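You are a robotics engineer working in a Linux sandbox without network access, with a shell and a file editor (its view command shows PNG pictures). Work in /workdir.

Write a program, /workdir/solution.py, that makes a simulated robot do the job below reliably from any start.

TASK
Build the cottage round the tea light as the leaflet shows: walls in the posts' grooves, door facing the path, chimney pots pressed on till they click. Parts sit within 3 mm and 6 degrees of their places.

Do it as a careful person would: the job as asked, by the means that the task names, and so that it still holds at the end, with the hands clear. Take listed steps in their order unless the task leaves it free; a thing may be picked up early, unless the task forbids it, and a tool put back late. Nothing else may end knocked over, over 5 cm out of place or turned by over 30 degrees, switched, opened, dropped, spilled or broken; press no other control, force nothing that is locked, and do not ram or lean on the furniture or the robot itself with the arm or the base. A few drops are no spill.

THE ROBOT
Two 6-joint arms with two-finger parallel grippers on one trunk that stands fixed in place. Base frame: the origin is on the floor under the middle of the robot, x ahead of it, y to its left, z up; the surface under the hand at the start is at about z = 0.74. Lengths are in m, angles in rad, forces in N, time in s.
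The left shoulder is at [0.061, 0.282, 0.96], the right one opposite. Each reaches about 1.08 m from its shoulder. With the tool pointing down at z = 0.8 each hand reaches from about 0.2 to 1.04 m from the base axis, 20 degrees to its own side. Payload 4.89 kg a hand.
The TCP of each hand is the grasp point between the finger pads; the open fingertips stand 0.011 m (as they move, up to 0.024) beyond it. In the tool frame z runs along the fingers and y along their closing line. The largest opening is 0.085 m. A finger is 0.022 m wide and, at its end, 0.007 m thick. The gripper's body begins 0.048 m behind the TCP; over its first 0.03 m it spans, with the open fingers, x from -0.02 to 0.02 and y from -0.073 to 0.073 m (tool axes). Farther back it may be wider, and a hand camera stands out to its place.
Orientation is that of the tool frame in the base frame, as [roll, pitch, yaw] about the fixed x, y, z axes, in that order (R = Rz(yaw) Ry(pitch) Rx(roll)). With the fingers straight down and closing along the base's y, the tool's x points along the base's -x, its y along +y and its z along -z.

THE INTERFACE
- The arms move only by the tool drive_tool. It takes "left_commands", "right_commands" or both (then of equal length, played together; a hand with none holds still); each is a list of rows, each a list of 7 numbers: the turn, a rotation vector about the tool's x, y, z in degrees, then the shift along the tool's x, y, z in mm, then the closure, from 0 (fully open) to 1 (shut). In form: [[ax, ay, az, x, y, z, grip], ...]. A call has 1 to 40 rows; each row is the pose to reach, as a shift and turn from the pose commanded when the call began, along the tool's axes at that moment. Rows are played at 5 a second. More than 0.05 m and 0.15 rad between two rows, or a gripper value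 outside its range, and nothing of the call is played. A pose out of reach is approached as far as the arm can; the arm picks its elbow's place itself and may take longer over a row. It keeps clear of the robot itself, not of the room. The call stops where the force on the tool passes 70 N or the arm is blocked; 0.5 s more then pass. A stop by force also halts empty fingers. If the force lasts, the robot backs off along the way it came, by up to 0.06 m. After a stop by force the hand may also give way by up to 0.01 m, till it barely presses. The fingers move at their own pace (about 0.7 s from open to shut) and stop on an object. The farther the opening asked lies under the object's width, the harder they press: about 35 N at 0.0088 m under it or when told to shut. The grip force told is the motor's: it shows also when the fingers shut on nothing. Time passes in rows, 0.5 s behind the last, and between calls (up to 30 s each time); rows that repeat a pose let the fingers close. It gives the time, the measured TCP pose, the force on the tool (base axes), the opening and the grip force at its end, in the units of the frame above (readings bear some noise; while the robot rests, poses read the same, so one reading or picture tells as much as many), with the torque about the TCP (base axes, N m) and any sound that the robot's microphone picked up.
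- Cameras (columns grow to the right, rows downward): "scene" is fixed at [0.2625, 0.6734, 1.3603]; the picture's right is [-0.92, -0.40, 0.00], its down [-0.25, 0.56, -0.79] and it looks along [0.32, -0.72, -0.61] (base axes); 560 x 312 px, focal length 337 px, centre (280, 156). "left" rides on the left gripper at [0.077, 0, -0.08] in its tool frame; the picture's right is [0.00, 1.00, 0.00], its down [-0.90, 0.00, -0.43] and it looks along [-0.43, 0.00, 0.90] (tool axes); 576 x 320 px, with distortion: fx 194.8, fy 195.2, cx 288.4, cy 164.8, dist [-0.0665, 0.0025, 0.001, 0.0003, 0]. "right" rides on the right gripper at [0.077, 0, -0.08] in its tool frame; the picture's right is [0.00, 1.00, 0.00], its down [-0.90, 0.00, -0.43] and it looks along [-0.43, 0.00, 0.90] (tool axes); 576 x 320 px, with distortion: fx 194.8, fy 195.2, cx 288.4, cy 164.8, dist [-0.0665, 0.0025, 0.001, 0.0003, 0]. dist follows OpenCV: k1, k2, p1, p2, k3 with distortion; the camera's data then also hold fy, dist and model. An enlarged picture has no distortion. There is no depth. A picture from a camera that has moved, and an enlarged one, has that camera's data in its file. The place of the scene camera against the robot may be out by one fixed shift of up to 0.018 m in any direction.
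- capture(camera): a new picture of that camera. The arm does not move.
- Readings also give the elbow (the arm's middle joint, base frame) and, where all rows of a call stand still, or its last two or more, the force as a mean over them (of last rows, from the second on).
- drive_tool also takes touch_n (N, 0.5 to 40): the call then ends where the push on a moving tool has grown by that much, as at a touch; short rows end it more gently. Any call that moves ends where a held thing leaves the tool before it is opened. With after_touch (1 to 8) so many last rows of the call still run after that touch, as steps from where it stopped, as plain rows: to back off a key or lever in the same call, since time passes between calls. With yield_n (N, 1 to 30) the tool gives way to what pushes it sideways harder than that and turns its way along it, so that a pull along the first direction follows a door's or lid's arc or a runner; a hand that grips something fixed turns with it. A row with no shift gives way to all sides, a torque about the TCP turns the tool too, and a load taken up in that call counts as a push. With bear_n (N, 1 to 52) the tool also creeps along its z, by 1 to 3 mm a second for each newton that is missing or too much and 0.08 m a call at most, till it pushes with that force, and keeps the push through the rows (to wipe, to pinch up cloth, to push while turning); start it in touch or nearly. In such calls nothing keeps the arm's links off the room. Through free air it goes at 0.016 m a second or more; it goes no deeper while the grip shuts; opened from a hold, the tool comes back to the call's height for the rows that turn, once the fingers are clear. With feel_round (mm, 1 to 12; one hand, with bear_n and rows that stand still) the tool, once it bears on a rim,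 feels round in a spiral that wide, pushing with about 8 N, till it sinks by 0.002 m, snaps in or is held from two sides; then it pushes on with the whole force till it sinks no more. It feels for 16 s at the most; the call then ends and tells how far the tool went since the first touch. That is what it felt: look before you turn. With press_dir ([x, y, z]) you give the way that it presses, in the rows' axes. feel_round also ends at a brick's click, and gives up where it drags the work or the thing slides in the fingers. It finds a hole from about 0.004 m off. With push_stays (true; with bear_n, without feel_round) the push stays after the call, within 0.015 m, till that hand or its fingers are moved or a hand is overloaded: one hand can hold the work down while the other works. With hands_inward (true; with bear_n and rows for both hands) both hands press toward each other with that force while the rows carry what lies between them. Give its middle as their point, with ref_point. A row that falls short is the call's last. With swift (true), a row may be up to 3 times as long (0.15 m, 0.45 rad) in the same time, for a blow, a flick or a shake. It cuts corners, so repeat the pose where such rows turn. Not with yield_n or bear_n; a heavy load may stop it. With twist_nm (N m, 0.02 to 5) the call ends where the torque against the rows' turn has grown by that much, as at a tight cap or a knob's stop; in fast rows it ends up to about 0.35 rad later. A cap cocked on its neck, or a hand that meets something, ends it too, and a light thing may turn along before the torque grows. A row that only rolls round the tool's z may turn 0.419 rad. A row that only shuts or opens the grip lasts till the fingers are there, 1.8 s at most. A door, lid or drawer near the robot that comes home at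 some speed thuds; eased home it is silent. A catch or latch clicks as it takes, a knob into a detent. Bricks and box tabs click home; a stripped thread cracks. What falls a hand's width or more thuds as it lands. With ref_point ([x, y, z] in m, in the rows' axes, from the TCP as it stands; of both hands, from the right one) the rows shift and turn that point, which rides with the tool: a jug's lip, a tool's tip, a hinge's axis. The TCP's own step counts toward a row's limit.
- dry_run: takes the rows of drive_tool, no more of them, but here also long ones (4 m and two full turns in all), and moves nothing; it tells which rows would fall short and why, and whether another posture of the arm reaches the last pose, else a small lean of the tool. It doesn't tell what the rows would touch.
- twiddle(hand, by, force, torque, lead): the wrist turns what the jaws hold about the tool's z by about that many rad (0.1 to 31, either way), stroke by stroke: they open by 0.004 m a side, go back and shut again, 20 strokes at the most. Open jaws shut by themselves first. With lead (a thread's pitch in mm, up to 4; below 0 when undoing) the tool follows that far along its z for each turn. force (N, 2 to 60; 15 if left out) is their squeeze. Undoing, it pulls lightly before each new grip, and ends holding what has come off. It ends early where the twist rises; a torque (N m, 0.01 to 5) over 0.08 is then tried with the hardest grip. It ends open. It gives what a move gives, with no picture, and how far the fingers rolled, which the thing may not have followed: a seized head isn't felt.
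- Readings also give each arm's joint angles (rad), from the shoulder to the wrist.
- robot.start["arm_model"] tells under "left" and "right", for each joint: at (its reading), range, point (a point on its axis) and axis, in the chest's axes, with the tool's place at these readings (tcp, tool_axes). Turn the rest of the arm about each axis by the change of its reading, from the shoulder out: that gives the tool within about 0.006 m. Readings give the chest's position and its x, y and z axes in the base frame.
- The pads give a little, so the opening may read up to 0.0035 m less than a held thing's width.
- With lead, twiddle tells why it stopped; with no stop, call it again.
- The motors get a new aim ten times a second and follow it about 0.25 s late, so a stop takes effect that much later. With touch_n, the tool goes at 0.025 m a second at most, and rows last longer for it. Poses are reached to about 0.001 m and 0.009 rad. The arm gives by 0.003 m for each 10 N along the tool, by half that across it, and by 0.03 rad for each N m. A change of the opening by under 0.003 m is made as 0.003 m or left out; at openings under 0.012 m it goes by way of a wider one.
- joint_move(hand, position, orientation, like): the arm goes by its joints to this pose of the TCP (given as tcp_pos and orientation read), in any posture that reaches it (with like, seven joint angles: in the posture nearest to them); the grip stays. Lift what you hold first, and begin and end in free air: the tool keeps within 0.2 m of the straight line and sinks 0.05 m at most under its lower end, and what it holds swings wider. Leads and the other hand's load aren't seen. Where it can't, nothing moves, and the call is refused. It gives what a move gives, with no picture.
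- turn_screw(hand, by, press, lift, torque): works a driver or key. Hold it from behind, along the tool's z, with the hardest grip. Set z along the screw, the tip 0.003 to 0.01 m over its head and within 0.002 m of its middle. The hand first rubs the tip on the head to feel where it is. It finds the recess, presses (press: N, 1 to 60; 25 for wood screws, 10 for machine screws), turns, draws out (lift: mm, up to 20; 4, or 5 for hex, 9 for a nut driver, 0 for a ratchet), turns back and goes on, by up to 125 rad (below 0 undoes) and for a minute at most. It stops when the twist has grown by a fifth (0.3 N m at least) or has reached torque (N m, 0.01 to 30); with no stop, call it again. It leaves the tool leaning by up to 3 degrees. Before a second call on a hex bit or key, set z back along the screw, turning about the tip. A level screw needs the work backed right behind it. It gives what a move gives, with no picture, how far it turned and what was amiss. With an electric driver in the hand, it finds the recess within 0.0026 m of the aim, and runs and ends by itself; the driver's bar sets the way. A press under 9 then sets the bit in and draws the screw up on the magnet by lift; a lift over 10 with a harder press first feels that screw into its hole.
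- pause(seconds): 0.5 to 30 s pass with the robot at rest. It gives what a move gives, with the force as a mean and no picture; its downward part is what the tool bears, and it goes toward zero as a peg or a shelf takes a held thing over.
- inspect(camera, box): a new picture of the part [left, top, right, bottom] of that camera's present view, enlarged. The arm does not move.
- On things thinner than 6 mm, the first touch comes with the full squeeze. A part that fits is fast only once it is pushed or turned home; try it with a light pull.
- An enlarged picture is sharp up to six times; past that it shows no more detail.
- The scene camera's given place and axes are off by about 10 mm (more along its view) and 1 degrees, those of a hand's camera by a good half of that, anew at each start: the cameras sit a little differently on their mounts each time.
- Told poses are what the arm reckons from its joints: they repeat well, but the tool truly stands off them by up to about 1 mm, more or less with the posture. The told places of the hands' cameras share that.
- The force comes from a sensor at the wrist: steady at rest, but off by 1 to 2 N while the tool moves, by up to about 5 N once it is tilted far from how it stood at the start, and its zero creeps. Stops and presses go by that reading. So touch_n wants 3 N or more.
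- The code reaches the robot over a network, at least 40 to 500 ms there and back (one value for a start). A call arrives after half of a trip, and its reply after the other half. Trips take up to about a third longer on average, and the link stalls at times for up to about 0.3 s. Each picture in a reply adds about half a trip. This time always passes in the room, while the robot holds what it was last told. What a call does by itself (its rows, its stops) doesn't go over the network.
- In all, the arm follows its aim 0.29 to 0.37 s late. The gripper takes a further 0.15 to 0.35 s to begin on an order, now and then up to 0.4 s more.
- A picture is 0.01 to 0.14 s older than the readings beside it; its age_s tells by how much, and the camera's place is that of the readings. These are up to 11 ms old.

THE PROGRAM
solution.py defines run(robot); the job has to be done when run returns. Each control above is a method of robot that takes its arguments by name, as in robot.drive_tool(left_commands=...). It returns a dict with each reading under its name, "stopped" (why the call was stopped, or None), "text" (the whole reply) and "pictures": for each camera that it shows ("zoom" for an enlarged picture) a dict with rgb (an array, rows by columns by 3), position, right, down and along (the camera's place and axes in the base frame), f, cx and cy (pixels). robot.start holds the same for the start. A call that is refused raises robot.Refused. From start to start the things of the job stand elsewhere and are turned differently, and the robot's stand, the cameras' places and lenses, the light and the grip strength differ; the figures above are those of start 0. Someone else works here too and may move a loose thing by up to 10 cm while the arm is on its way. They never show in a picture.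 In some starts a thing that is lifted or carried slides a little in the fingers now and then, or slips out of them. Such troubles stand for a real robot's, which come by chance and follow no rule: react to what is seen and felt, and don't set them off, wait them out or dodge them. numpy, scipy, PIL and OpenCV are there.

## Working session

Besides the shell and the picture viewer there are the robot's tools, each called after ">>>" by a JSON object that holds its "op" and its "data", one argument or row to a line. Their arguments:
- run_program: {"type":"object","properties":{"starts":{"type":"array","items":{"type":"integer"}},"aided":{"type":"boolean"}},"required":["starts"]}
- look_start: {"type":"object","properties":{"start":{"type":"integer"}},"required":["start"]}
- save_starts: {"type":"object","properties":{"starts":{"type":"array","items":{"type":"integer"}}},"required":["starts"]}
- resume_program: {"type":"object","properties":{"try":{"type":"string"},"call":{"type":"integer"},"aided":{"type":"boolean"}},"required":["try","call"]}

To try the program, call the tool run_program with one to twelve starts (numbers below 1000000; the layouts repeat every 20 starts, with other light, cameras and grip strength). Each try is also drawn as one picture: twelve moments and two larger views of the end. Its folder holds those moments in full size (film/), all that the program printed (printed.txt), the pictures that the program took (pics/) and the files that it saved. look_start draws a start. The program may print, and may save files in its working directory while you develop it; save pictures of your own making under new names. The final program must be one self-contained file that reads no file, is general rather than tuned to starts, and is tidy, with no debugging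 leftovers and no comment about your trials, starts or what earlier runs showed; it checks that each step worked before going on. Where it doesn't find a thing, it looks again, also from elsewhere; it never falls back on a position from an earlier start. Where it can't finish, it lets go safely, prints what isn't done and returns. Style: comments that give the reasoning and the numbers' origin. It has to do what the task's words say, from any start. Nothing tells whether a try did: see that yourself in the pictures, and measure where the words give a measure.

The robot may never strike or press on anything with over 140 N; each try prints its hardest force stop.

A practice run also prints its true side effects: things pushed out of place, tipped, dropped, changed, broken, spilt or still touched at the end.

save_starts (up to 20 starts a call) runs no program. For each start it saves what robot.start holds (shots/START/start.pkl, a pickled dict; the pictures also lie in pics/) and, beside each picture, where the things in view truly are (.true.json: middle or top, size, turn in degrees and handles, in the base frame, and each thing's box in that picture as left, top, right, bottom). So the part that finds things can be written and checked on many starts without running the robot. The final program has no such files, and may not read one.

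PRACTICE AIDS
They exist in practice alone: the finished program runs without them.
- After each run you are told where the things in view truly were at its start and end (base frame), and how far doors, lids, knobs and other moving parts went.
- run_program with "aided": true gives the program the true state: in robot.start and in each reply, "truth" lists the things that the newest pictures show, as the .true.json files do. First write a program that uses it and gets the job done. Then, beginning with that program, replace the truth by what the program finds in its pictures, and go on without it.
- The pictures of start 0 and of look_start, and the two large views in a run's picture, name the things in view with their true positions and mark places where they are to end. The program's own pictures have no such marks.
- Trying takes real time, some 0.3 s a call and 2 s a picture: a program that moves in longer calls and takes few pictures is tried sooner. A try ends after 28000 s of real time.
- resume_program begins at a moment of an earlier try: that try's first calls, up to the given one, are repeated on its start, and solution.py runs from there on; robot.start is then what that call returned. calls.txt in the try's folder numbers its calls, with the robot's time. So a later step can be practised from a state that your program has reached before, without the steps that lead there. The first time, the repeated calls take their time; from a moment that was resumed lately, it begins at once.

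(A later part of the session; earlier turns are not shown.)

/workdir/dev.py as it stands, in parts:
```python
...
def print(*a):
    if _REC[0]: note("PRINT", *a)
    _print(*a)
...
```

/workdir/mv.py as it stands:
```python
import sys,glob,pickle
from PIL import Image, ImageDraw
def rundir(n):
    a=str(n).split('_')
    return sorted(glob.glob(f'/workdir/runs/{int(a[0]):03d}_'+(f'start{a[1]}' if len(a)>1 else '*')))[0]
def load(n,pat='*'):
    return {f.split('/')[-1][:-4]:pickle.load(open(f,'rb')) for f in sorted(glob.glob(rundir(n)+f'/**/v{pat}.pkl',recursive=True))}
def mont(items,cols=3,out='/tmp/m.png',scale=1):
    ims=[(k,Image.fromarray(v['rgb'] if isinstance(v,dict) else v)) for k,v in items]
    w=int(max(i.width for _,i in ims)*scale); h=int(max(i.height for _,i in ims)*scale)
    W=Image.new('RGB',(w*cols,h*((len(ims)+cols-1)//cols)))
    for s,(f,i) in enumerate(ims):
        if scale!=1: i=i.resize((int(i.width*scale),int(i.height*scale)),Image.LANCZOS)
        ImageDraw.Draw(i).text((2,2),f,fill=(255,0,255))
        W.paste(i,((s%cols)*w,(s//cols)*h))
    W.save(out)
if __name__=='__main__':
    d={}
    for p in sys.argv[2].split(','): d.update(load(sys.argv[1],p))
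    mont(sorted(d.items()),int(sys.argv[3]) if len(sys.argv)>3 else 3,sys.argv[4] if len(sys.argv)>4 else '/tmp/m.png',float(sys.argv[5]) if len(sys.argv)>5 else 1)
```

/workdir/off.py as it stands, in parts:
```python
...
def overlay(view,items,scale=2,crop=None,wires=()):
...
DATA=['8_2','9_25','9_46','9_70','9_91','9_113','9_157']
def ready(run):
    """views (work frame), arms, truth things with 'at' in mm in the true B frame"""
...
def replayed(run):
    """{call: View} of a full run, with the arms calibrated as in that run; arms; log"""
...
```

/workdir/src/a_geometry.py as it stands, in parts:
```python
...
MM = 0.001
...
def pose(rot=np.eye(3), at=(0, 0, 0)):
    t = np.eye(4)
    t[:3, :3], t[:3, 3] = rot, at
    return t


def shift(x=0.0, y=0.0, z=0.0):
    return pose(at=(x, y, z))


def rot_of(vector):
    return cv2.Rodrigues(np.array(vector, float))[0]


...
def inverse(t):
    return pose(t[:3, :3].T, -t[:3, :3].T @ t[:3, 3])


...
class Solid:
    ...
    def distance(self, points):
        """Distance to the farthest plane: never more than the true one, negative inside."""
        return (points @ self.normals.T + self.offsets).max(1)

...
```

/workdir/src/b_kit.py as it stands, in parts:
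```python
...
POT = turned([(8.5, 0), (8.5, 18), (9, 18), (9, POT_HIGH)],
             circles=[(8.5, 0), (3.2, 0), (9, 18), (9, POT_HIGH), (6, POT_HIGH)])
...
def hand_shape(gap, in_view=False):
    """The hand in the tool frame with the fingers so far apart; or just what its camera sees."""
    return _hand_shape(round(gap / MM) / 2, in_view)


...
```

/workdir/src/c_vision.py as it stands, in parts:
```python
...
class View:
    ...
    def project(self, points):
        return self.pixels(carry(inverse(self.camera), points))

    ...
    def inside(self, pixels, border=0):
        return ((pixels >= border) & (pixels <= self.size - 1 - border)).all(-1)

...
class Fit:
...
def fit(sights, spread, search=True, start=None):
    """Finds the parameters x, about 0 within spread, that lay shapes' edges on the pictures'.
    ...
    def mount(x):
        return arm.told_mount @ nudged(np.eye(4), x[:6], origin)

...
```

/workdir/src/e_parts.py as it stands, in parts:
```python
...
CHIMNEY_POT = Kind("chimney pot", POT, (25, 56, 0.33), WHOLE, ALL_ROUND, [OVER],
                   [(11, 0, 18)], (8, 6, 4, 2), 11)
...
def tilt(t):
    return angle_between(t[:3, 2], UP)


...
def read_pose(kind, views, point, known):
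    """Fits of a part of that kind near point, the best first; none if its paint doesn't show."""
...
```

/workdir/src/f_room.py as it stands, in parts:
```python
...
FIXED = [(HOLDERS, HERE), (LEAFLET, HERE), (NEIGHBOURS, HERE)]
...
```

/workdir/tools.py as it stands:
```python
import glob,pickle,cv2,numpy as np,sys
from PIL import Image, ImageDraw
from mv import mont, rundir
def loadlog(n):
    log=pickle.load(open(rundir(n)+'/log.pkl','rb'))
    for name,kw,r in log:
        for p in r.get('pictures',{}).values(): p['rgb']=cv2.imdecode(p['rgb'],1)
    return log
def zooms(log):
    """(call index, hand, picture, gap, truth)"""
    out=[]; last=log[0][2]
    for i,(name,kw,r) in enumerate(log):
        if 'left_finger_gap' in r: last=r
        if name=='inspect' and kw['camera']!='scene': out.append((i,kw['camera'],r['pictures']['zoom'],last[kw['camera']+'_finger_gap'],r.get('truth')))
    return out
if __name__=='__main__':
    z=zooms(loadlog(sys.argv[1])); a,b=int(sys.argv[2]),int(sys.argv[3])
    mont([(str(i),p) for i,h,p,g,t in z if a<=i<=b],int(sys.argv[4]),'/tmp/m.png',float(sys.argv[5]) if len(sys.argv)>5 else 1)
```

```bash
cd /workdir && cat > nn.sh <<'E'
#!/bin/bash
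# nn.sh RUN START [lines]  : the tail of the notes, shortened
sed -e 's/stopped in row \([0-9]*\) ([a-z]* hand): the force on the tool changed.*/TOUCH\1/' -e 's/; the commanded pose.*//' runs/$(printf %03d $1)_start$2/notes.txt | cut -c1-190 | tail -${3:-30}
E
chmod +x nn.sh; for s in 1 4; do echo == $s; ./nn.sh 11 $s 42; done
```

```text
== 1
[89 156s] in hand [-0.03, -0.15, 1.19]m [-0.88, 0.9, -0.77] 0.92 [0.38, 0.35, 0.41]m
[92 160s] lined up [-0.01, -0.06, 3.14]m [0.28, 0.09, -0.21]
[93 162s] sink 7.0m 7.7m [-0.4, -0.4, 1.0] [0.0, -0.05, 0.03] None
[94 163s] sink 4.0m 6.7m [-0.7, -1.7, 6.9] [-0.18, 0.06, 0.03] None
[95 165s] sink -3.0m 6.4m [0.8, -0.5, 1.3] [-0.09, -0.04, 0.03] TOUCH5
[98 166s] anchor [0.4, -0.9, -0.02]m 0.83
[98 166s] anchor [0.63, -1.44, 0.45]m 0.92
[98 166s] in hand [-0.77, -0.09, 1.18]m [-0.08, 0.23, -0.36] 0.94 [0.39, 0.35, 0.43]m
[102 172s] lined up [0.07, 0.11, 2.99]m [0.2, 0.29, 0.11]
[103 174s] sink 7.0m 7.1m [-0.2, 0.1, 0.8] [0.0, -0.08, 0.05] None
[104 175s] sink 4.0m 7.0m [-0.9, -0.9, 6.2] [-0.01, 0.02, 0.05] None
[105 177s] sink -3.0m 6.6m [0.1, -0.5, 0.5] [-0.02, -0.08, 0.04] TOUCH5
[108 178s] anchor [0.46, -0.95, -0.32]m 0.83
[108 178s] anchor [0.6, -1.35, 0.46]m 0.93
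[108 178s] in hand [-0.19, 0.03, 1.21]m [-0.12, 0.18, -0.06] 0.95 [0.39, 0.35, 0.44]m
[113 185s] lined up [1.05, -0.1, 3.05]m [-0.13, -0.52, 0.12]
[114 187s] sink 7.0m 6.7m [-0.2, 0.4, 0.5] [-0.05, 0.0, 0.02] None
[115 188s] sink 4.0m 6.3m [-0.4, -0.5, 6.4] [-0.03, 0.16, 0.03] None
[116 190s] sink -3.0m 6.3m [0.1, 0.0, 1.3] [0.0, 0.05, 0.03] TOUCH5
[119 191s] anchor [0.38, -1.19, 0.08]m 0.83
[119 191s] anchor [0.68, -1.49, 0.34]m 0.93
[119 191s] in hand [-0.5, 0.18, 1.53]m [-0.15, 0.25, -0.06] 0.95 [0.39, 0.35, 0.43]m
[122 196s] lined up [0.13, 0.2, 3.63]m [0.25, -0.04, 0.12]
[123 198s] sink 7.0m 6.8m [-0.1, -0.1, 0.5] [0.02, -0.01, 0.04] None
[124 199s] sink 4.0m 5.4m [-0.7, -0.2, 3.9] [-0.01, 0.02, 0.04] None
[125 201s] sink -3.0m 5.4m [-0.0, 0.3, 1.6] [0.09, -0.06, 0.04] TOUCH5
[128 202s] anchor [0.28, -0.96, -0.06]m 0.80
[128 202s] anchor [0.67, -1.46, 0.38]m 0.92
[128 202s] in hand [-0.3, 0.26, 1.15]m [-0.16, 0.14, -0.0] 0.94 [0.39, 0.35, 0.44]m
[132 208s] lined up [0.23, 0.07, 2.93]m [0.29, -0.05, 0.1]
[133 210s] sink 7.0m 7.1m [-0.0, 0.4, 0.0] [-0.03, 0.0, 0.01] None
[134 211s] sink 4.0m 4.2m [-0.3, 0.5, 0.9] [-0.07, -0.02, 0.02] None
[135 213s] sink -3.0m 4.2m [0.2, 0.5, 1.4] [0.0, -0.02, 0.02] TOUCH5
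[138 214s] anchor [0.23, -1.02, 0.16]m 0.81
[138 214s] anchor [0.65, -1.41, 0.32]m 0.93
[138 214s] in hand [-0.28, 0.35, 1.05]m [-0.14, 0.25, -0.01] 0.94 [0.39, 0.35, 0.44]m
[140 217s] lined up [0.08, -0.14, 3.17]m [-0.24, 0.14, 0.05]
[141 220s] sink 7.0m 7.5m [-0.3, -0.1, -0.1] [0.02, -0.03, 0.03] None
[142 220s] sink 4.0m 4.2m [-0.7, -0.2, -0.1] [0.03, -0.11, 0.02] None
[143 222s] sink -3.0m 3.3m [-0.2, 0.2, 1.2] [-0.02, -0.04, 0.01] TOUCH6
[144 224s] PRINT Not finished: the post does not go into its place.
[146 230s] HEARD thud
== 4
[14 28s] wall <[-109.8, 158.3, -14.7] yaw 90.1 tilt 0.1> [np.float64(0.48), np.float64(0.88)] 0.0m
[14 28s] wall <[-35.2, 158.3, -14.5] yaw 90.1 tilt 0.3> [np.float64(0.87), np.float64(0.54)] 0.13
[16 30s] wall <[45.4, 157.4, -14.9] yaw 90.0 tilt 0.1> [np.float64(0.86), np.float64(0.56)] 0.0m
[16 30s] wall <[110.0, 157.4, -14.7] yaw 90.0 tilt 0.1> [np.float64(0.51), np.float64(0.83)] 0.0m
[27 49s] post <[-90.0, -139.8, -3.6] yaw -90.1 tilt 0.0> [6, -12, 7, 24] 0.88
[27 49s] post <[-31.5, -139.9, -3.6] yaw 0.3 tilt 0.0> [56, 13, -33, 10] 0.92
[29 51s] post <[25.9, -139.8, -3.5] yaw -179.9 tilt 0.0> [-8, 9, 28, 11] 0.89
[29 51s] post <[84.3, -139.9, -3.6] yaw -89.7 tilt 0.0> [37, -8, 33, 78] 0.94
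[35 58s] study chimney pot <[-133.5, -226.1, -13.2] yaw -0.0 tilt 0.2> 0.73 [60, -6]
[41 66s] study tea light <[149.0, -276.3, -16.3] yaw -0.0 tilt 0.1> 0.88 [97, -91]
[45 73s] study chimney pot <[55.5, -183.1, -13.7] yaw 0.0 tilt 0.7> 0.76 [70, -27]
[49 80s] study fir tree <[70.3, -322.0, -4.7] yaw -0.0 tilt 0.5> 0.94 [33, -27]
[56 91s] study roof <[75.9, 335.9, -10.4] yaw 168.1 tilt 0.1> 0.83 [84, -46]
[56 91s] grasp tea light right 14.7m 59.0m [0.0, 0.0, 15.0] [0.0, 0.0, 15.0]
[60 101s] last look tea light [0.4, 0.25, 0.25, 0.29, -4.42, 0.0]m 0.71
[63 106s] gripped 36.3m 37.0m [0.56, -0.37, -0.57]m [0.1, 0.1, 1.4]
[67 113s] anchor [0.14, 0.26, 0.3]m 0.96
[67 113s] anchor [-0.08, -0.28, -0.52]m 0.93
[67 113s] in hand [0.41, -0.34, 1.3]m [0.33, -0.34, 0.01] 0.83 [0.05, 0.02, 0.08]m
[72 119s] lined up [0.49, 0.39, 9.72]m [0.65, 0.77, -0.03]
[73 121s] sink 2.0m 1.4m [-0.2, 0.1, 0.8] [0.0, -0.03, 0.01] None
[73 121s] sink 4.0m 1.4m [-0.2, 0.1, 0.8] [0.0, -0.03, 0.01] False
[74 123s] sink -3.0m 0.4m [-0.1, -0.1, 1.5] [0.02, -0.05, 0.02] TOUCH4
[78 126s] anchor [-0.25, 0.14, 0.65]m 0.73
[78 126s] anchor [-0.01, -0.45, -0.94]m 0.93
[78 126s] sits tea light [1.06, 0.15, 0.09]m [0.03, -0.36, 0.0] 0.87
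[78 126s] grasp post right 0.70 40.0m [0.0, 0.0, 90.3] [0.0, 0.0, -0.0]m
[81 132s] last look post [-0.25, 0.89, -0.02, 3.37, -4.62, -11.46]m 0.74
[84 137s] gripped 18.1m 18.0m [-0.13, -0.55, -0.67]m [0.0, 0.0, 0.5]
[86 140s] PRINT Not finished: the right hand was stopped: stopped in row 8 (right hand): the held thing left the tool
```

```bash
cd /workdir && ./nn.sh 11 1 52 | head -12; python3 tools.py 11_1 75 120 3 1
```

```text
[74 132s] sink 4.0m 2.9m [0.2, -0.5, 3.4] [-0.04, 0.03, 0.03] False
[75 134s] sink -3.0m -1.1m [-0.4, 0.1, 0.7] [0.03, -0.03, 0.03] TOUCH5
[79 137s] anchor [-0.0, -0.82, 0.26]m 0.49
[79 137s] anchor [0.72, -1.15, 0.09]m 0.89
[79 137s] sits tea light [0.43, -0.67, -0.87]m [0.08, -0.03, 0.0] 0.91
[79 137s] grasp post right 0.72 40.0m [0.0, 0.0, 90.46] [0.0, 0.0, -0.0]m
[82 144s] last look post [-0.5, 0.55, 0.4, -0.05, -1.1, -11.36]m 0.79
[85 150s] gripped 17.9m 18.0m [0.25, 0.18, -1.02]m [-0.5, 0.1, 0.2]
[89 156s] anchor [0.3, -0.67, 0.08]m 0.80
[89 156s] anchor [0.68, -1.27, 0.37]m 0.93
[89 156s] in hand [-0.03, -0.15, 1.19]m [-0.88, 0.9, -0.77] 0.92 [0.38, 0.35, 0.41]m
[92 160s] lined up [-0.01, -0.06, 3.14]m [0.28, 0.09, -0.21]
```

View /tmp/m.png

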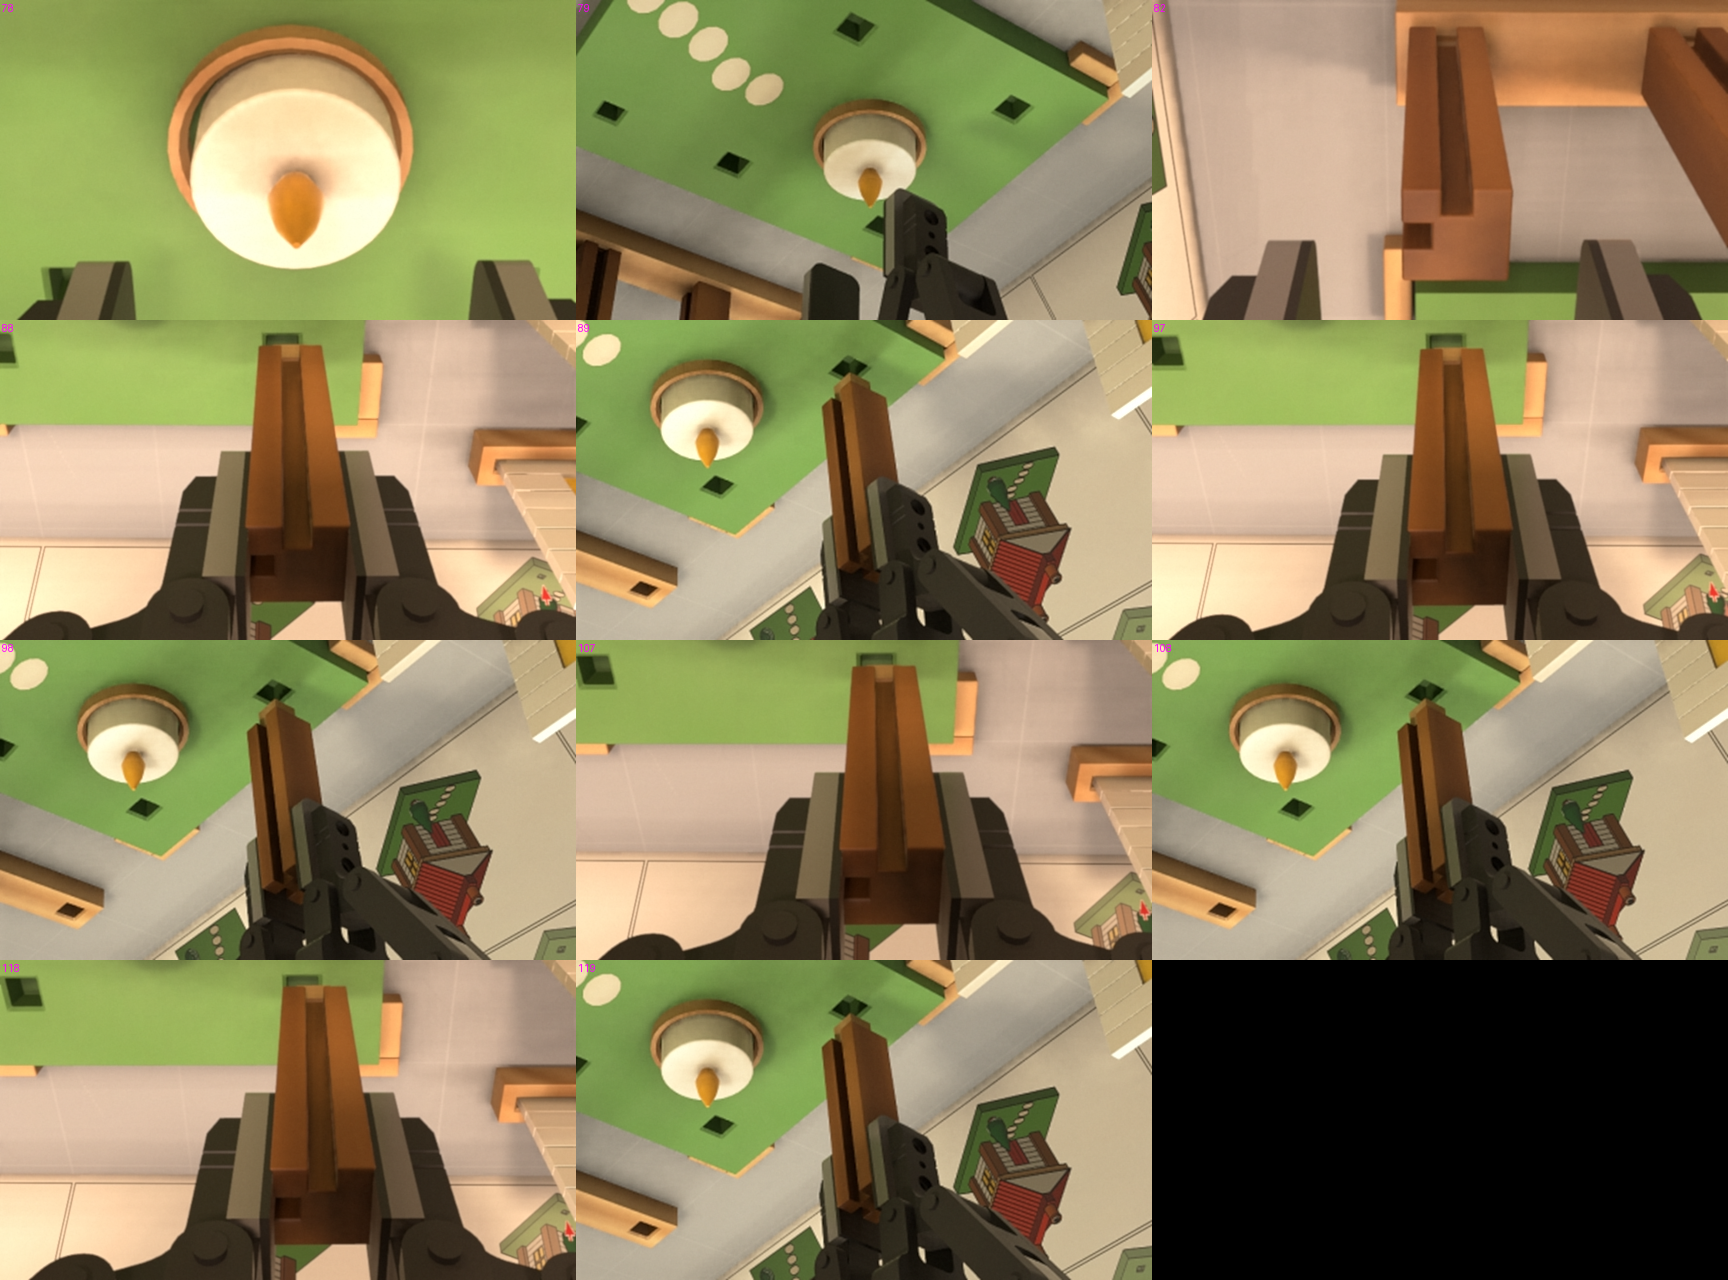

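```bash
cd /workdir && for s in 0 2 3 5; do echo == $s; ./nn.sh 11 $s 400 | awk '/grasp post/{p=1} /grasp plain/{p=0} p' | grep -E "sink|lined|sits|PRINT|HEARD|in hand" | cut -c1-120 | head -48; done
```

```text
== 0
[94 152s] in hand [-1.53, 0.65, -0.79]m [-0.52, 0.1, -0.48] 0.84 [0.13, 0.03, 0.13]m
[96 155s] lined up [0.29, 0.08, 3.32]m [0.07, -0.38, 0.23]
[97 157s] sink 7.0m 7.5m [-0.2, 0.0, -0.1] [0.02, -0.01, 0.01] None
[98 158s] sink 4.0m 3.1m [0.0, 0.0, -0.1] [0.03, -0.06, 0.01] None
[99 160s] sink -3.0m -0.1m [0.0, 0.2, 0.3] [0.01, -0.03, 0.01] TOUCH6
[103 163s] sits post [0.19, 0.39, 0.08]m [-0.06, 0.06, -0.04] 0.87
[113 180s] in hand [-1.19, 0.5, -1.13]m [-0.61, 0.11, -0.25] 0.79 [0.12, 0.03, 0.13]m
[118 186s] lined up [-0.08, -0.4, 2.59]m [0.07, 0.07, 0.11]
[119 188s] sink 7.0m 7.6m [-0.8, -0.2, 2.5] [0.04, 0.04, 0.01] None
[120 189s] sink 4.0m 2.0m [0.3, -0.0, -0.1] [0.02, 0.04, 0.0] None
[121 192s] sink -3.0m -0.3m [-0.2, 0.1, 0.5] [0.02, -0.01, 0.01] TOUCH5
[125 194s] sits post [-0.09, -0.4, 0.11]m [-0.14, -0.02, 0.01] 0.81
[135 212s] in hand [-1.48, 0.21, -0.98]m [-0.29, 0.09, -0.46] 0.86 [0.14, 0.03, 0.15]m
[140 218s] lined up [-0.29, -0.19, 3.03]m [0.03, 0.29, 0.14]
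[141 220s] sink 7.0m 8.3m [-0.3, -0.2, 0.8] [-0.08, -0.02, 0.0] None
[142 221s] sink 4.0m 8.1m [0.2, -0.4, 0.1] [0.04, -0.05, -0.01] TOUCH1
[145 222s] in hand [0.62, 0.42, 0.13]m [0.12, -0.07, -0.16] 0.86 [0.14, 0.03, 0.15]m
[150 228s] lined up [0.02, -0.32, 3.1]m [0.07, -0.55, -0.16]
[151 230s] sink 7.0m 7.4m [0.1, -0.5, 0.4] [-0.06, 0.01, 0.01] None
[152 231s] sink 4.0m 3.6m [-0.0, -0.3, -0.2] [-0.01, 0.0, 0.0] None
[153 234s] sink -3.0m 0.3m [0.2, 0.1, 0.4] [-0.01, 0.02, 0.0] TOUCH7
[157 236s] sits post [0.02, 0.29, -0.19]m [0.1, 0.03, -0.62] 0.88
[167 252s] in hand [1.09, 0.34, -1.0]m [0.32, -0.19, -0.23] 0.83 [0.1, 0.03, 0.11]m
[172 258s] lined up [-0.59, -0.67, 3.1]m [-0.59, -0.07, -0.16]
[173 260s] sink 7.0m 7.1m [-0.1, 0.8, -0.3] [-0.01, 0.0, -0.01] None
[174 261s] sink 4.0m 3.6m [-0.0, -0.1, -0.3] [0.05, 0.01, 0.01] None
[175 263s] sink -3.0m 0.8m [-0.1, 0.2, 0.7] [-0.01, 0.0, 0.0] TOUCH7
[179 266s] sits post [-0.49, 0.62, 0.14]m [0.15, -0.14, -0.27] 0.84
== 2
[87 156s] in hand [-0.03, -0.68, -1.75]m [0.13, -0.41, -0.18] 0.88 [0.38, 0.36, 0.42]m
[92 162s] lined up [-0.27, 0.37, 3.27]m [0.56, -0.31, -0.03]
[93 164s] sink 7.0m 9.5m [-1.0, 0.4, 3.6] [-0.1, 0.08, 0.02] None
[94 166s] sink 4.0m 9.4m [-0.5, 0.4, 0.9] [0.0, 0.03, 0.02] TOUCH1
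[97 167s] in hand [-0.84, -0.36, 0.45]m [0.06, 0.24, -0.34] 0.91 [0.4, 0.36, 0.43]m
[101 172s] lined up [0.01, -0.07, 2.57]m [-0.23, -0.21, 0.22]
[102 174s] sink 7.0m 6.8m [0.2, 0.3, 0.4] [-0.01, 0.03, 0.02] None
[103 175s] sink 4.0m 3.7m [-0.2, 0.0, -0.2] [0.02, -0.03, 0.0] None
[104 177s] sink -3.0m 0.7m [0.0, 0.8, 0.7] [-0.09, 0.03, 0.01] TOUCH7
[108 180s] sits post [-2.0, 1.94, -1.83]m [-0.23, -0.13, -0.06] 0.93
[118 197s] in hand [0.31, -0.49, -2.71]m [-0.11, -0.18, -0.76] 0.82 [0.31, 0.37, 0.39]m
[120 200s] lined up [-0.17, -0.11, 3.17]m [0.26, 0.44, 0.19]
[121 203s] sink 7.0m 9.9m [-0.8, 0.6, 4.5] [-0.11, 0.09, -0.01] None
[122 204s] sink 4.0m 9.8m [-0.5, 0.6, 0.9] [0.02, -0.05, 0.0] TOUCH1
[125 205s] in hand [0.69, -0.44, -1.02]m [0.14, 0.02, -0.16] 0.82 [0.32, 0.37, 0.39]m
[129 210s] lined up [-0.08, -0.23, 2.41]m [-0.0, 0.14, -0.11]
[130 212s] sink 7.0m 8.6m [-0.3, 1.4, 2.1] [-0.12, -0.02, 0.0] None
[131 214s] sink 4.0m 8.5m [-0.1, 1.3, 1.6] [-0.08, 0.02, 0.0] TOUCH1
[134 215s] in hand [-0.03, -0.37, -0.54]m [-0.08, 0.12, 0.11] 0.81 [0.32, 0.37, 0.4]m
[139 221s] lined up [-0.17, -0.04, 2.72]m [0.12, 0.16, -0.24]
[140 223s] sink 7.0m 6.5m [-0.1, 0.0, 0.3] [0.03, 0.0, 0.0] None
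[141 224s] sink 4.0m 3.5m [0.0, 1.2, 0.1] [-0.12, 0.01, 0.02] None
[142 227s] sink -3.0m 0.2m [-0.6, 0.2, 0.6] [0.0, -0.08, 0.01] TOUCH7
[146 230s] sits post [-1.57, -1.34, -1.22]m [0.26, -0.51, -0.64] 0.83
[156 247s] in hand [0.37, -0.54, -1.57]m [0.22, -0.45, -0.53] 0.86 [0.31, 0.37, 0.47]m
[161 253s] lined up [0.41, 0.57, 2.93]m [-0.4, -0.52, -0.03]
[162 256s] sink 7.0m 9.0m [-0.9, 1.1, 0.0] [-0.13, 0.0, 0.01] TOUCH7
[165 257s] in hand [-2.39, -0.21, 0.62]m [0.02, -0.06, 0.13] 0.79 [0.34, 0.36, 0.59]m
[170 263s] lined up [0.16, -0.32, 3.01]m [-0.2, 0.18, -0.2]
[171 266s] sink 7.0m 7.8m [-0.2, 0.2, 1.2] [-0.12, -0.02, 0.0] None
[172 266s] sink 4.0m 3.1m [0.4, -1.1, 0.6] [-0.1, -0.04, 0.01] None
[173 268s] sink -3.0m 0.0m [-0.5, 0.2, 0.4] [-0.04, -0.06, 0.02] TOUCH5
[177 271s] sits post [-0.03, 1.01, -0.02]m [0.03, -0.04, -0.07] 0.86
[187 287s] in hand [1.0, -0.58, -2.36]m [-0.18, -0.34, -0.23] 0.80 [0.65, 0.31, 0.48]m
[192 294s] lined up [1.14, 0.71, 2.9]m [0.56, -0.33, 0.07]
[193 296s] sink 7.0m 9.2m [-0.4, 0.3, 0.7] [-0.04, 0.06, 0.01] TOUCH7
[196 297s] in hand [-1.44, -0.78, 0.13]m [0.11, -0.06, 0.13] 0.81 [0.65, 0.31, 0.49]m
[201 304s] lined up [0.5, -0.04, 3.09]m [0.16, -0.25, -0.03]
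[202 306s] sink 7.0m 9.0m [-0.5, 0.7, 0.8] [-0.06, -0.06, -0.01] TOUCH7
[205 307s] in hand [-1.66, -0.81, -0.19]m [0.15, -0.17, -0.03] 0.80 [0.65, 0.31, 0.49]m
[206 309s] lined up [0.21, 0.05, 3.2]m [0.31, -0.37, 0.0]
[207 312s] sink 7.0m 9.0m [-0.3, 1.2, 0.9] [-0.1, -0.03, 0.0] TOUCH7
[210 313s] in hand [-1.68, -0.96, -0.32]m [0.08, 0.06, 0.17] 0.80 [0.65, 0.31, 0.49]m
[215 319s] lined up [0.02, -1.08, 3.05]m [0.23, -0.42, -0.17]
[216 322s] sink 7.0m 9.6m [0.6, 1.3, 0.7] [-0.04, 0.05, 0.01] TOUCH7
[219 323s] in hand [-1.61, -0.93, -0.43]m [0.05, 0.09, -0.08] 0.80 [0.65, 0.31, 0.49]m
[224 329s] lined up [0.25, 0.96, 3.05]m [0.12, -0.45, -0.08]
[225 331s] sink 7.0m 9.3m [-0.1, 0.4, 0.5] [-0.04, 0.07, 0.02] TOUCH7
== 3
[91 152s] in hand [-1.3, -0.44, -1.13]m [-0.56, 0.18, -0.29] 0.90 [0.39, 0.36, 0.42]m
[96 159s] lined up [0.64, 0.01, 2.62]m [-0.24, 0.25, -0.11]
[97 161s] sink 7.0m 6.4m [-0.0, 0.3, -0.1] [-0.11, 0.0, 0.0] None
[98 162s] sink 4.0m 4.4m [-0.2, 0.2, 0.3] [-0.06, -0.02, 0.0] None
[99 164s] sink -3.0m 0.2m [0.1, 0.4, 0.6] [-0.04, 0.0, 0.0] TOUCH7
[103 167s] sits post [-1.77, 2.02, -2.05]m [-0.24, -0.39, -0.15] 0.92
[113 185s] in hand [-1.35, -0.29, -1.3]m [-0.32, 0.1, -0.45] 0.82 [0.32, 0.37, 0.39]m
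[118 192s] lined up [-0.25, 0.32, 3.59]m [-0.82, -0.15, 0.13]
[119 194s] sink 7.0m 6.7m [-0.0, 0.5, -0.2] [-0.05, -0.02, 0.01] None
[120 195s] sink 4.0m 3.5m [-0.0, 0.7, 0.0] [-0.07, 0.0, 0.0] None
[121 197s] sink -3.0m 0.1m [-0.4, 0.3, 4.6] [-0.11, 0.11, 0.01] None
[125 200s] sits post [-2.06, -1.18, -1.68]m [0.79, -0.87, -0.2] 0.80
[135 218s] in hand [-1.12, -0.3, -0.3]m [-0.19, -0.08, -0.14] 0.79 [0.32, 0.36, 0.57]m
[140 224s] lined up [0.07, 0.38, 3.29]m [-0.42, 0.06, 0.08]
[141 227s] sink 7.0m 8.0m [0.3, 0.1, 0.9] [-0.08, 0.02, 0.01] None
[142 228s] sink 4.0m 3.1m [0.4, -0.1, -0.5] [-0.15, 0.01, -0.01] None
[143 230s] sink -3.0m -0.2m [-0.6, 0.3, 4.4] [-0.14, 0.04, -0.01] None
[147 233s] sits post [2.09, 1.49, -2.52]m [-0.59, 0.69, -0.43] 0.88
[147 233s] PRINT the post does not sit in its place; looking for it again
[183 294s] PRINT Not finished: the left camera finds no place to look from.
== 5
[88 143s] in hand [1.05, -0.58, -0.61]m [0.11, 0.69, -0.51] 0.91 [0.38, 0.35, 0.41]m
[93 150s] lined up [-1.12, 0.04, 3.75]m [-0.3, 0.27, 0.12]
[94 152s] sink 7.0m 8.0m [-0.8, -0.5, 4.0] [0.0, 0.0, 0.0] None
[95 153s] sink 4.0m 7.8m [-1.6, -1.3, 9.8] [0.01, 0.1, 0.0] None
[96 154s] sink -3.0m 7.7m [-0.6, -0.6, 1.2] [0.05, -0.03, 0.0] TOUCH4
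[99 156s] in hand [-0.62, -0.3, 0.75]m [-0.16, 0.15, -0.16] 0.92 [0.38, 0.35, 0.42]m
[104 162s] lined up [-0.26, -0.61, 2.44]m [-0.26, 0.76, -0.22]
[105 164s] sink 7.0m 8.4m [-0.3, -1.7, 2.7] [0.09, 0.01, -0.01] None
[106 165s] sink 4.0m 7.5m [-0.7, -2.0, 8.7] [-0.15, 0.1, 0.02] None
[107 167s] sink -3.0m -0.1m [0.2, -0.5, 1.5] [0.1, 0.03, 0.02] TOUCH8
[111 170s] sits post [-1.41, 1.7, -1.73]m [-0.42, -0.39, -0.25] 0.93
[121 188s] in hand [1.79, -0.5, -0.98]m [0.22, 0.6, -0.33] 0.81 [0.32, 0.37, 0.36]m
[124 192s] lined up [0.02, -0.25, 3.36]m [0.01, -0.27, -0.16]
[125 194s] sink 7.0m 7.5m [0.5, -0.5, 0.3] [0.07, 0.07, 0.0] None
[126 195s] sink 4.0m 4.6m [-0.1, -0.2, 0.3] [0.04, -0.04, -0.01] None
[127 197s] sink -3.0m 0.5m [0.1, 0.1, 1.2] [0.02, 0.01, 0.01] TOUCH8
[131 200s] sits post [-1.75, -1.47, -1.25]m [0.32, -0.44, -0.84] 0.82
[141 218s] in hand [1.1, -0.45, -0.08]m [0.34, 0.39, -0.36] 0.87 [0.3, 0.36, 0.48]m
[146 224s] lined up [-0.34, -0.07, 2.96]m [0.17, 0.03, 0.08]
[147 226s] sink 7.0m 7.8m [-0.3, -1.1, 2.4] [0.08, -0.02, 0.0] None
[148 227s] sink 4.0m 2.4m [-0.2, -1.2, -0.2] [0.05, -0.03, 0.0] None
[149 229s] sink -3.0m -0.4m [-0.3, -0.4, 2.9] [0.04, -0.01, -0.01] None
[153 232s] sits post [2.04, 1.11, -2.15]m [-0.41, 0.64, -0.08] 0.90
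[163 248s] in hand [2.1, 0.03, -0.21]m [-0.32, -0.89, 0.08] 0.84 [0.64, 0.31, 0.49]m
[167 253s] lined up [-0.19, 0.08, 3.34]m [-0.35, 0.15, -0.07]
[168 255s] sink 7.0m 7.3m [0.8, -0.4, 0.7] [0.08, -0.11, 0.0] None
[169 256s] sink 4.0m 4.3m [0.3, -0.4, 0.7] [0.07, -0.09, -0.01] None
[170 258s] sink -3.0m 0.2m [-0.9, -1.0, 5.0] [0.1, -0.04, 0.0] None
[174 262s] sits post [0.65, -1.66, -1.09]m [0.53, 0.26, 0.12] 0.87
```

```bash
cd /workdir && cat > t5.py <<'E'
from off import *
views,arms,log=replayed('11_1')
v=views[88]
print(v.arm.mount[:3,3]*1000,[round(float(s.distance(v.arm.mount[None,:3,3])[0])*1000,1) for s in hand_shape(0.018).solids])
for run,a,b in (('11_4',82,88),('11_0',326,339)):
    log=loadlog(run)
    for i in range(a,b+1):
        n,kw,r=log[i]
        side='right'
        print(i,n,len(kw.get('right_commands',[])),r.get('t'),r.get('right_tcp_pos'),r.get('right_finger_gap'),r.get('heard'),(r.get('stopped') or '')[:70],[(t['centre']) for t in r.get('truth',[]) if ('pot' if run=='11_0' else 'post') in t['name']][-2:])
E
python3 t5.py; ./nn.sh 11 0 22
```

```text
[ 80.708  -1.718 -81.135] [59.7, 69.7, 61.7, 72.7, 69.7, 61.7, 72.7, 41.5, 108.7, -0.4]
82 drive_tool 2 132.9 [0.7026, -0.1794, 0.871] 0.04 None  [[0.646, -0.18, 0.796], [0.704, -0.18, 0.796]]
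83 drive_tool 7 135.1 [0.7038, -0.1788, 0.8364] 0.04 None  [[0.646, -0.18, 0.796], [0.704, -0.18, 0.796]]
84 drive_tool 1 136.6 [0.7037, -0.1788, 0.8365] 0.0181 None  [[0.646, -0.18, 0.796], [0.704, -0.18, 0.796]]
85 drive_tool 5 138.3 [0.7034, -0.1793, 0.8614] 0.0181 None  [[0.646, -0.18, 0.796], [0.703, -0.18, 0.821]]
86 drive_tool 18 140.4 [0.6947, -0.1081, 0.8817] 0.0 None stopped in row 8 (right hand): the held thing left the tool; the comma [[0.646, -0.18, 0.796], [0.699, -0.144, 0.794]]
87 drive_tool 9 143.0 [0.4994, -0.2533, 1.0511] 0.0 None  [[0.646, -0.18, 0.796], [0.699, -0.144, 0.794]]
88 drive_tool 1 144.7 [0.4995, -0.2533, 1.0511] 0.0847 None  [[0.646, -0.18, 0.796], [0.699, -0.144, 0.794]]
326 drive_tool 1 491.6 [0.659, -0.0962, 0.7835] 0.0177 None  [[0.69, 0.01, 0.909], [0.658, -0.096, 0.762]]
327 drive_tool 5 493.4 [0.6591, -0.096, 0.8077] 0.0177 None  [[0.69, 0.01, 0.909], [0.658, -0.096, 0.787]]
328 drive_tool 12 496.6 [0.6047, 0.0106, 0.9479] 0.0177 None  [[0.69, 0.01, 0.909], [0.605, 0.011, 0.926]]
329 inspect 0 None None None None  [[0.69, 0.01, 0.909], [0.605, 0.011, 0.926]]
330 inspect 0 None None None None  [[0.69, 0.01, 0.909], [0.605, 0.011, 0.927]]
331 drive_tool 2 498.2 [0.6044, 0.0113, 0.9415] 0.0177 None  [[0.69, 0.01, 0.909], [0.604, 0.011, 0.92]]
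332 drive_tool 2 499.3 [0.6045, 0.0112, 0.9416] 0.0177 None  [[0.69, 0.01, 0.909], [0.604, 0.011, 0.92]]
333 drive_tool 2 500.5 [0.6046, 0.0111, 0.9416] 0.0177 None  [[0.69, 0.01, 0.909], [0.604, 0.011, 0.92]]
334 drive_tool 7 502.3 [0.6043, 0.0113, 0.9404] 0.0177 None stopped in row 6 (right hand): the force on the tool changed by as muc [[0.69, 0.01, 0.909], [0.604, 0.011, 0.919]]
335 drive_tool 1 503.2 [0.6041, 0.0113, 0.9476] 0.0177 None  [[0.69, 0.01, 0.909], [0.604, 0.011, 0.926]]
336 inspect 0 None None None None  [[0.69, 0.01, 0.909], [0.604, 0.011, 0.926]]
337 inspect 0 None None None None  [[0.69, 0.01, 0.909], [0.604, 0.011, 0.926]]
338 drive_tool 11 506.9 [0.5015, -0.196, 1.0545] 0.0177 None  [[0.69, 0.01, 0.909], [0.506, -0.189, 1.035]]
339 drive_tool 1 508.8 [0.5016, -0.1959, 1.0545] 0.0852 thud  [[0.69, 0.01, 0.909], [0.565, -0.178, 0.76]]
[312 471s] on pot [-0.04, 0.04, 2.69]m [-0.4, -0.1, 0.1]
[313 472s] press [0.26, 0.24, 2.39]m [-0.9, -0.4, 6.8] None
[314 474s] press [0.9, 0.45, 1.99]m [-0.4, -0.4, 13.9] None
[315 475s] HEARD snap
[315 475s] press [0.71, 0.31, 0.79]m [-0.6, -1.1, 19.6] snap
[320 479s] anchor [1.53, 0.42, 0.4]m 0.87
[320 479s] anchor [-0.25, 2.69, 1.73]m 0.65
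[320 479s] sits chimney pot [1.31, -0.03, 1.48]m [1.01, -0.71, 0.0] 0.65
[320 479s] grasp chimney pot right 1.55 40.0m [0.0, 0.0, 90.0] [0.0, 0.0, 60.25]
[323 487s] last look chimney pot [-0.04, -0.41, -0.21, 6.64, 0.88, 0.0]m 0.67
[326 492s] gripped 17.7m 18.0m [-0.04, 1.28, -0.4]m [-0.1, -0.3, -0.6]
[330 497s] anchor [0.25, -0.84, 1.65]m 0.68
[330 497s] anchor [-0.29, 2.73, 1.74]m 0.61
[330 497s] in hand [-1.52, 1.44, -0.15]m [-0.19, 0.09, -0.0] 0.60 [0.08, 0.02, 0.09]m
[333 500s] lined up [-0.15, -0.21, 13.68]m [0.61, 0.32, 0.12]
[334 502s] sink 7.0m 12.5m [-0.4, 0.0, -0.4] [0.01, -0.07, 0.0] TOUCH6
[337 503s] anchor [0.34, -0.58, 1.72]m 0.67
[337 503s] anchor [-0.24, 2.67, 1.71]m 0.62
[337 503s] in hand [0.17, 1.8, 0.05]m [0.7, 1.43, -0.01] 0.52 [0.1, 0.02, 0.1]m
[337 503s] in hand [5.56, 1.06, -5.32]m [0.91, 4.19, -0.04] 0.38 [0.22, 0.04, 0.22]m
[337 503s] PRINT Not finished: the chimney pot can't be made out in the hand.
[339 509s] HEARD thud
```

View /workdir/runs/011_start4/film.png

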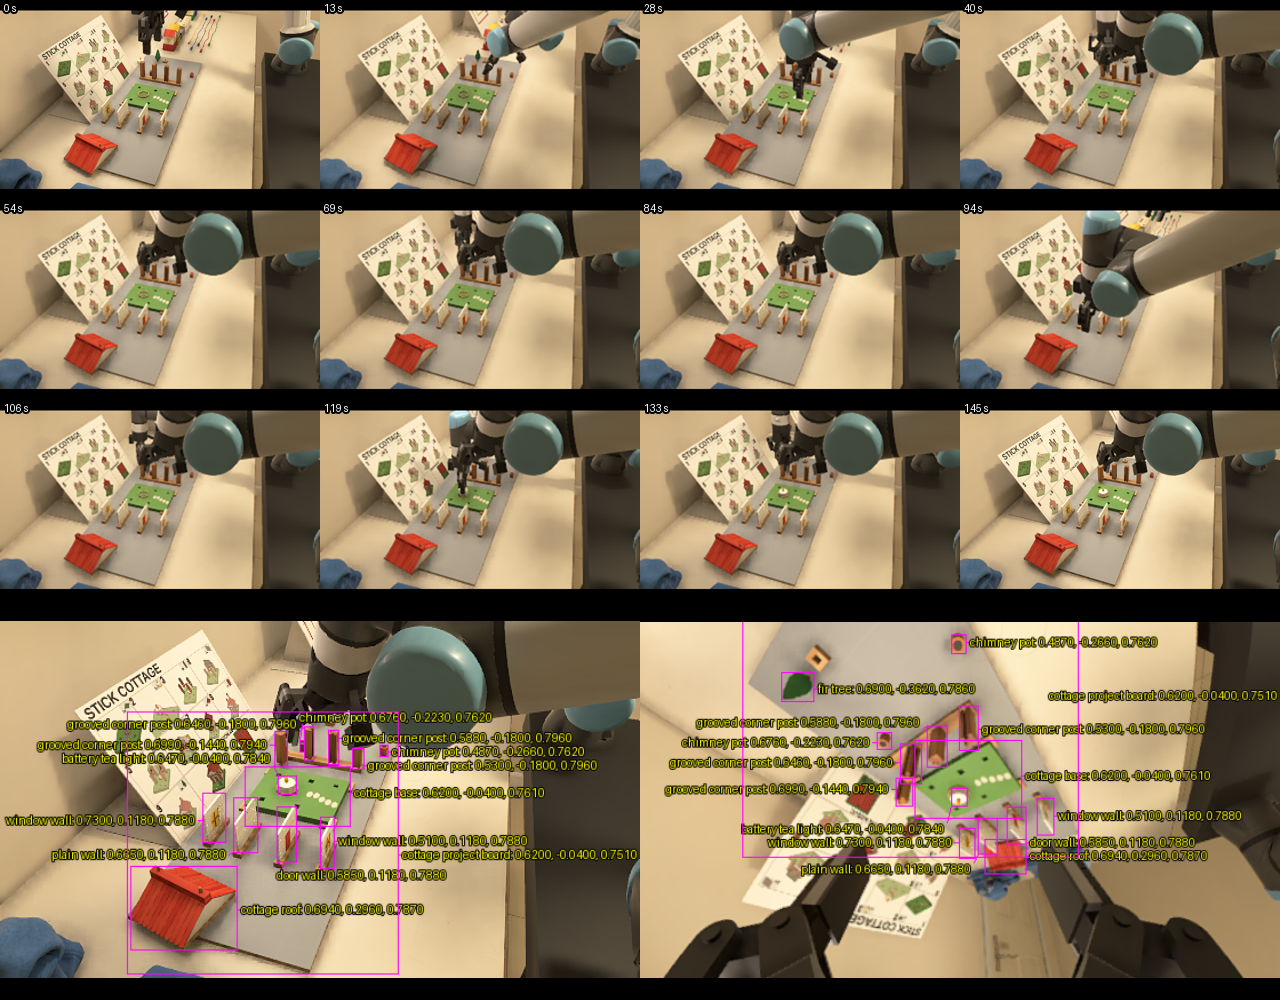

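```bash
cd /workdir && cat > t6.py <<'E'
from off import *
def refit(vs,shape,t,spread,give=0.3):
    axes=t@pose(at=shape.middle); local=inverse(axes)@t
    placed=lambda x: axes@pose(rot_of(x[3:6]),x[:3])@local
    sights=[(v,shape,(lambda x,b=inverse(v.camera),i=i: b@shift(*x[3+3*i:6+3*i]*(i>0))@placed(x)),[]) for i,v in enumerate(vs)]
    r=fit(sights,np.r_[np.array(spread[:3])*MM,np.radians(spread[3:]),[give*MM]*(3*len(vs)-3)],search=False); r.pose=placed(r.x); return r
def tune(make,p,groups,spread,steps=(0.5,0.25,0.1)):
    p=dict(p)
    def score(p,keep=False):
        sh=make(**p); s=[]
        for g in groups:
            r=refit(g[0],sh,g[1],spread); s.append(r.support)
            if keep: g[1]=r.pose
        return np.mean(s)
    best=score(p,True); print(best)
    for st in steps:
        for k in p:
            for d in (st,-st):
                moved=False
                while True:
                    q={**p,k:round(p[k]+d,3)}; s=score(q)
                    if s>best+1e-4: p,moved=q,True; best=max(s,score(p,True))
                    else: break
                if moved: break
        print(st,round(best,3),p,flush=True)
    return p
if __name__=='__main__':
    groups=[]
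    for run in DATA:
        views,arms,truth=ready(run)
        for t in truth:
            if t['name']=='chimney pot':
                vs=[v for v in views if v.f>700 and v.inside(v.project(t['at']*MM),100)][:2]
                if len(vs)==2:
                    f=read_pose(CHIMNEY_POT,vs,t['at']*MM,FIXED)
                    if f: groups.append([vs,f[0].pose]); print(run,t['at'],f[0].pose[:3,3]*1000,round(tilt(f[0].pose)),round(f[0].support,2))
    ims=[(str(i),overlay(v,[(POT,g[1])],3,(420,420))) for i,g in enumerate(groups[:10:2]) for v in g[0]]
    mont(ims,4)
    pickle.dump([(g[1]) for g in groups],open('/tmp/potposes.pkl','wb'))
E
python3 t6.py
```

```text
8_2 [  73. -193.   -4.] [  73.523 -193.058  -14.08 ] 1 0.86
8_2 [ -23. -188.   -4.] [ -23.202 -188.217  -14.27 ] 1 0.84
9_25 [  13. -373.   -4.] [  13.563 -373.015  -14.246] 1 0.85
9_25 [ -72. -262.   -4.] [ -71.451 -262.095  -14.311] 1 0.86
9_46 [  83. -225.   -4.] [  81.25  -226.284  -14.302] 1 0.82
9_46 [-188. -218.  -17.] [-179.186 -216.353  -16.999] 90 0.79
9_70 [ -23. -265.   -4.] [ -22.909 -265.175  -14.26 ] 1 0.85
9_91 [ -13. -246.   -4.] [ -12.726 -246.091  -14.236] 0 0.84
9_91 [-177. -344.  -17.] [-165.825 -347.359  -16.824] 91 0.77
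9_113 [-125. -122.   -4.] [-124.468 -122.129  -14.278] 1 0.84
9_113 [-190. -213.  -17.] [-180.438 -218.182  -17.122] 90 0.82
9_157 [ -12. -258.   -4.] [ -12.454 -258.08   -14.755] 1 0.83
9_157 [ -63. -400.  -15.] [ -63.503 -400.045  -25.619] 0 0.84
```

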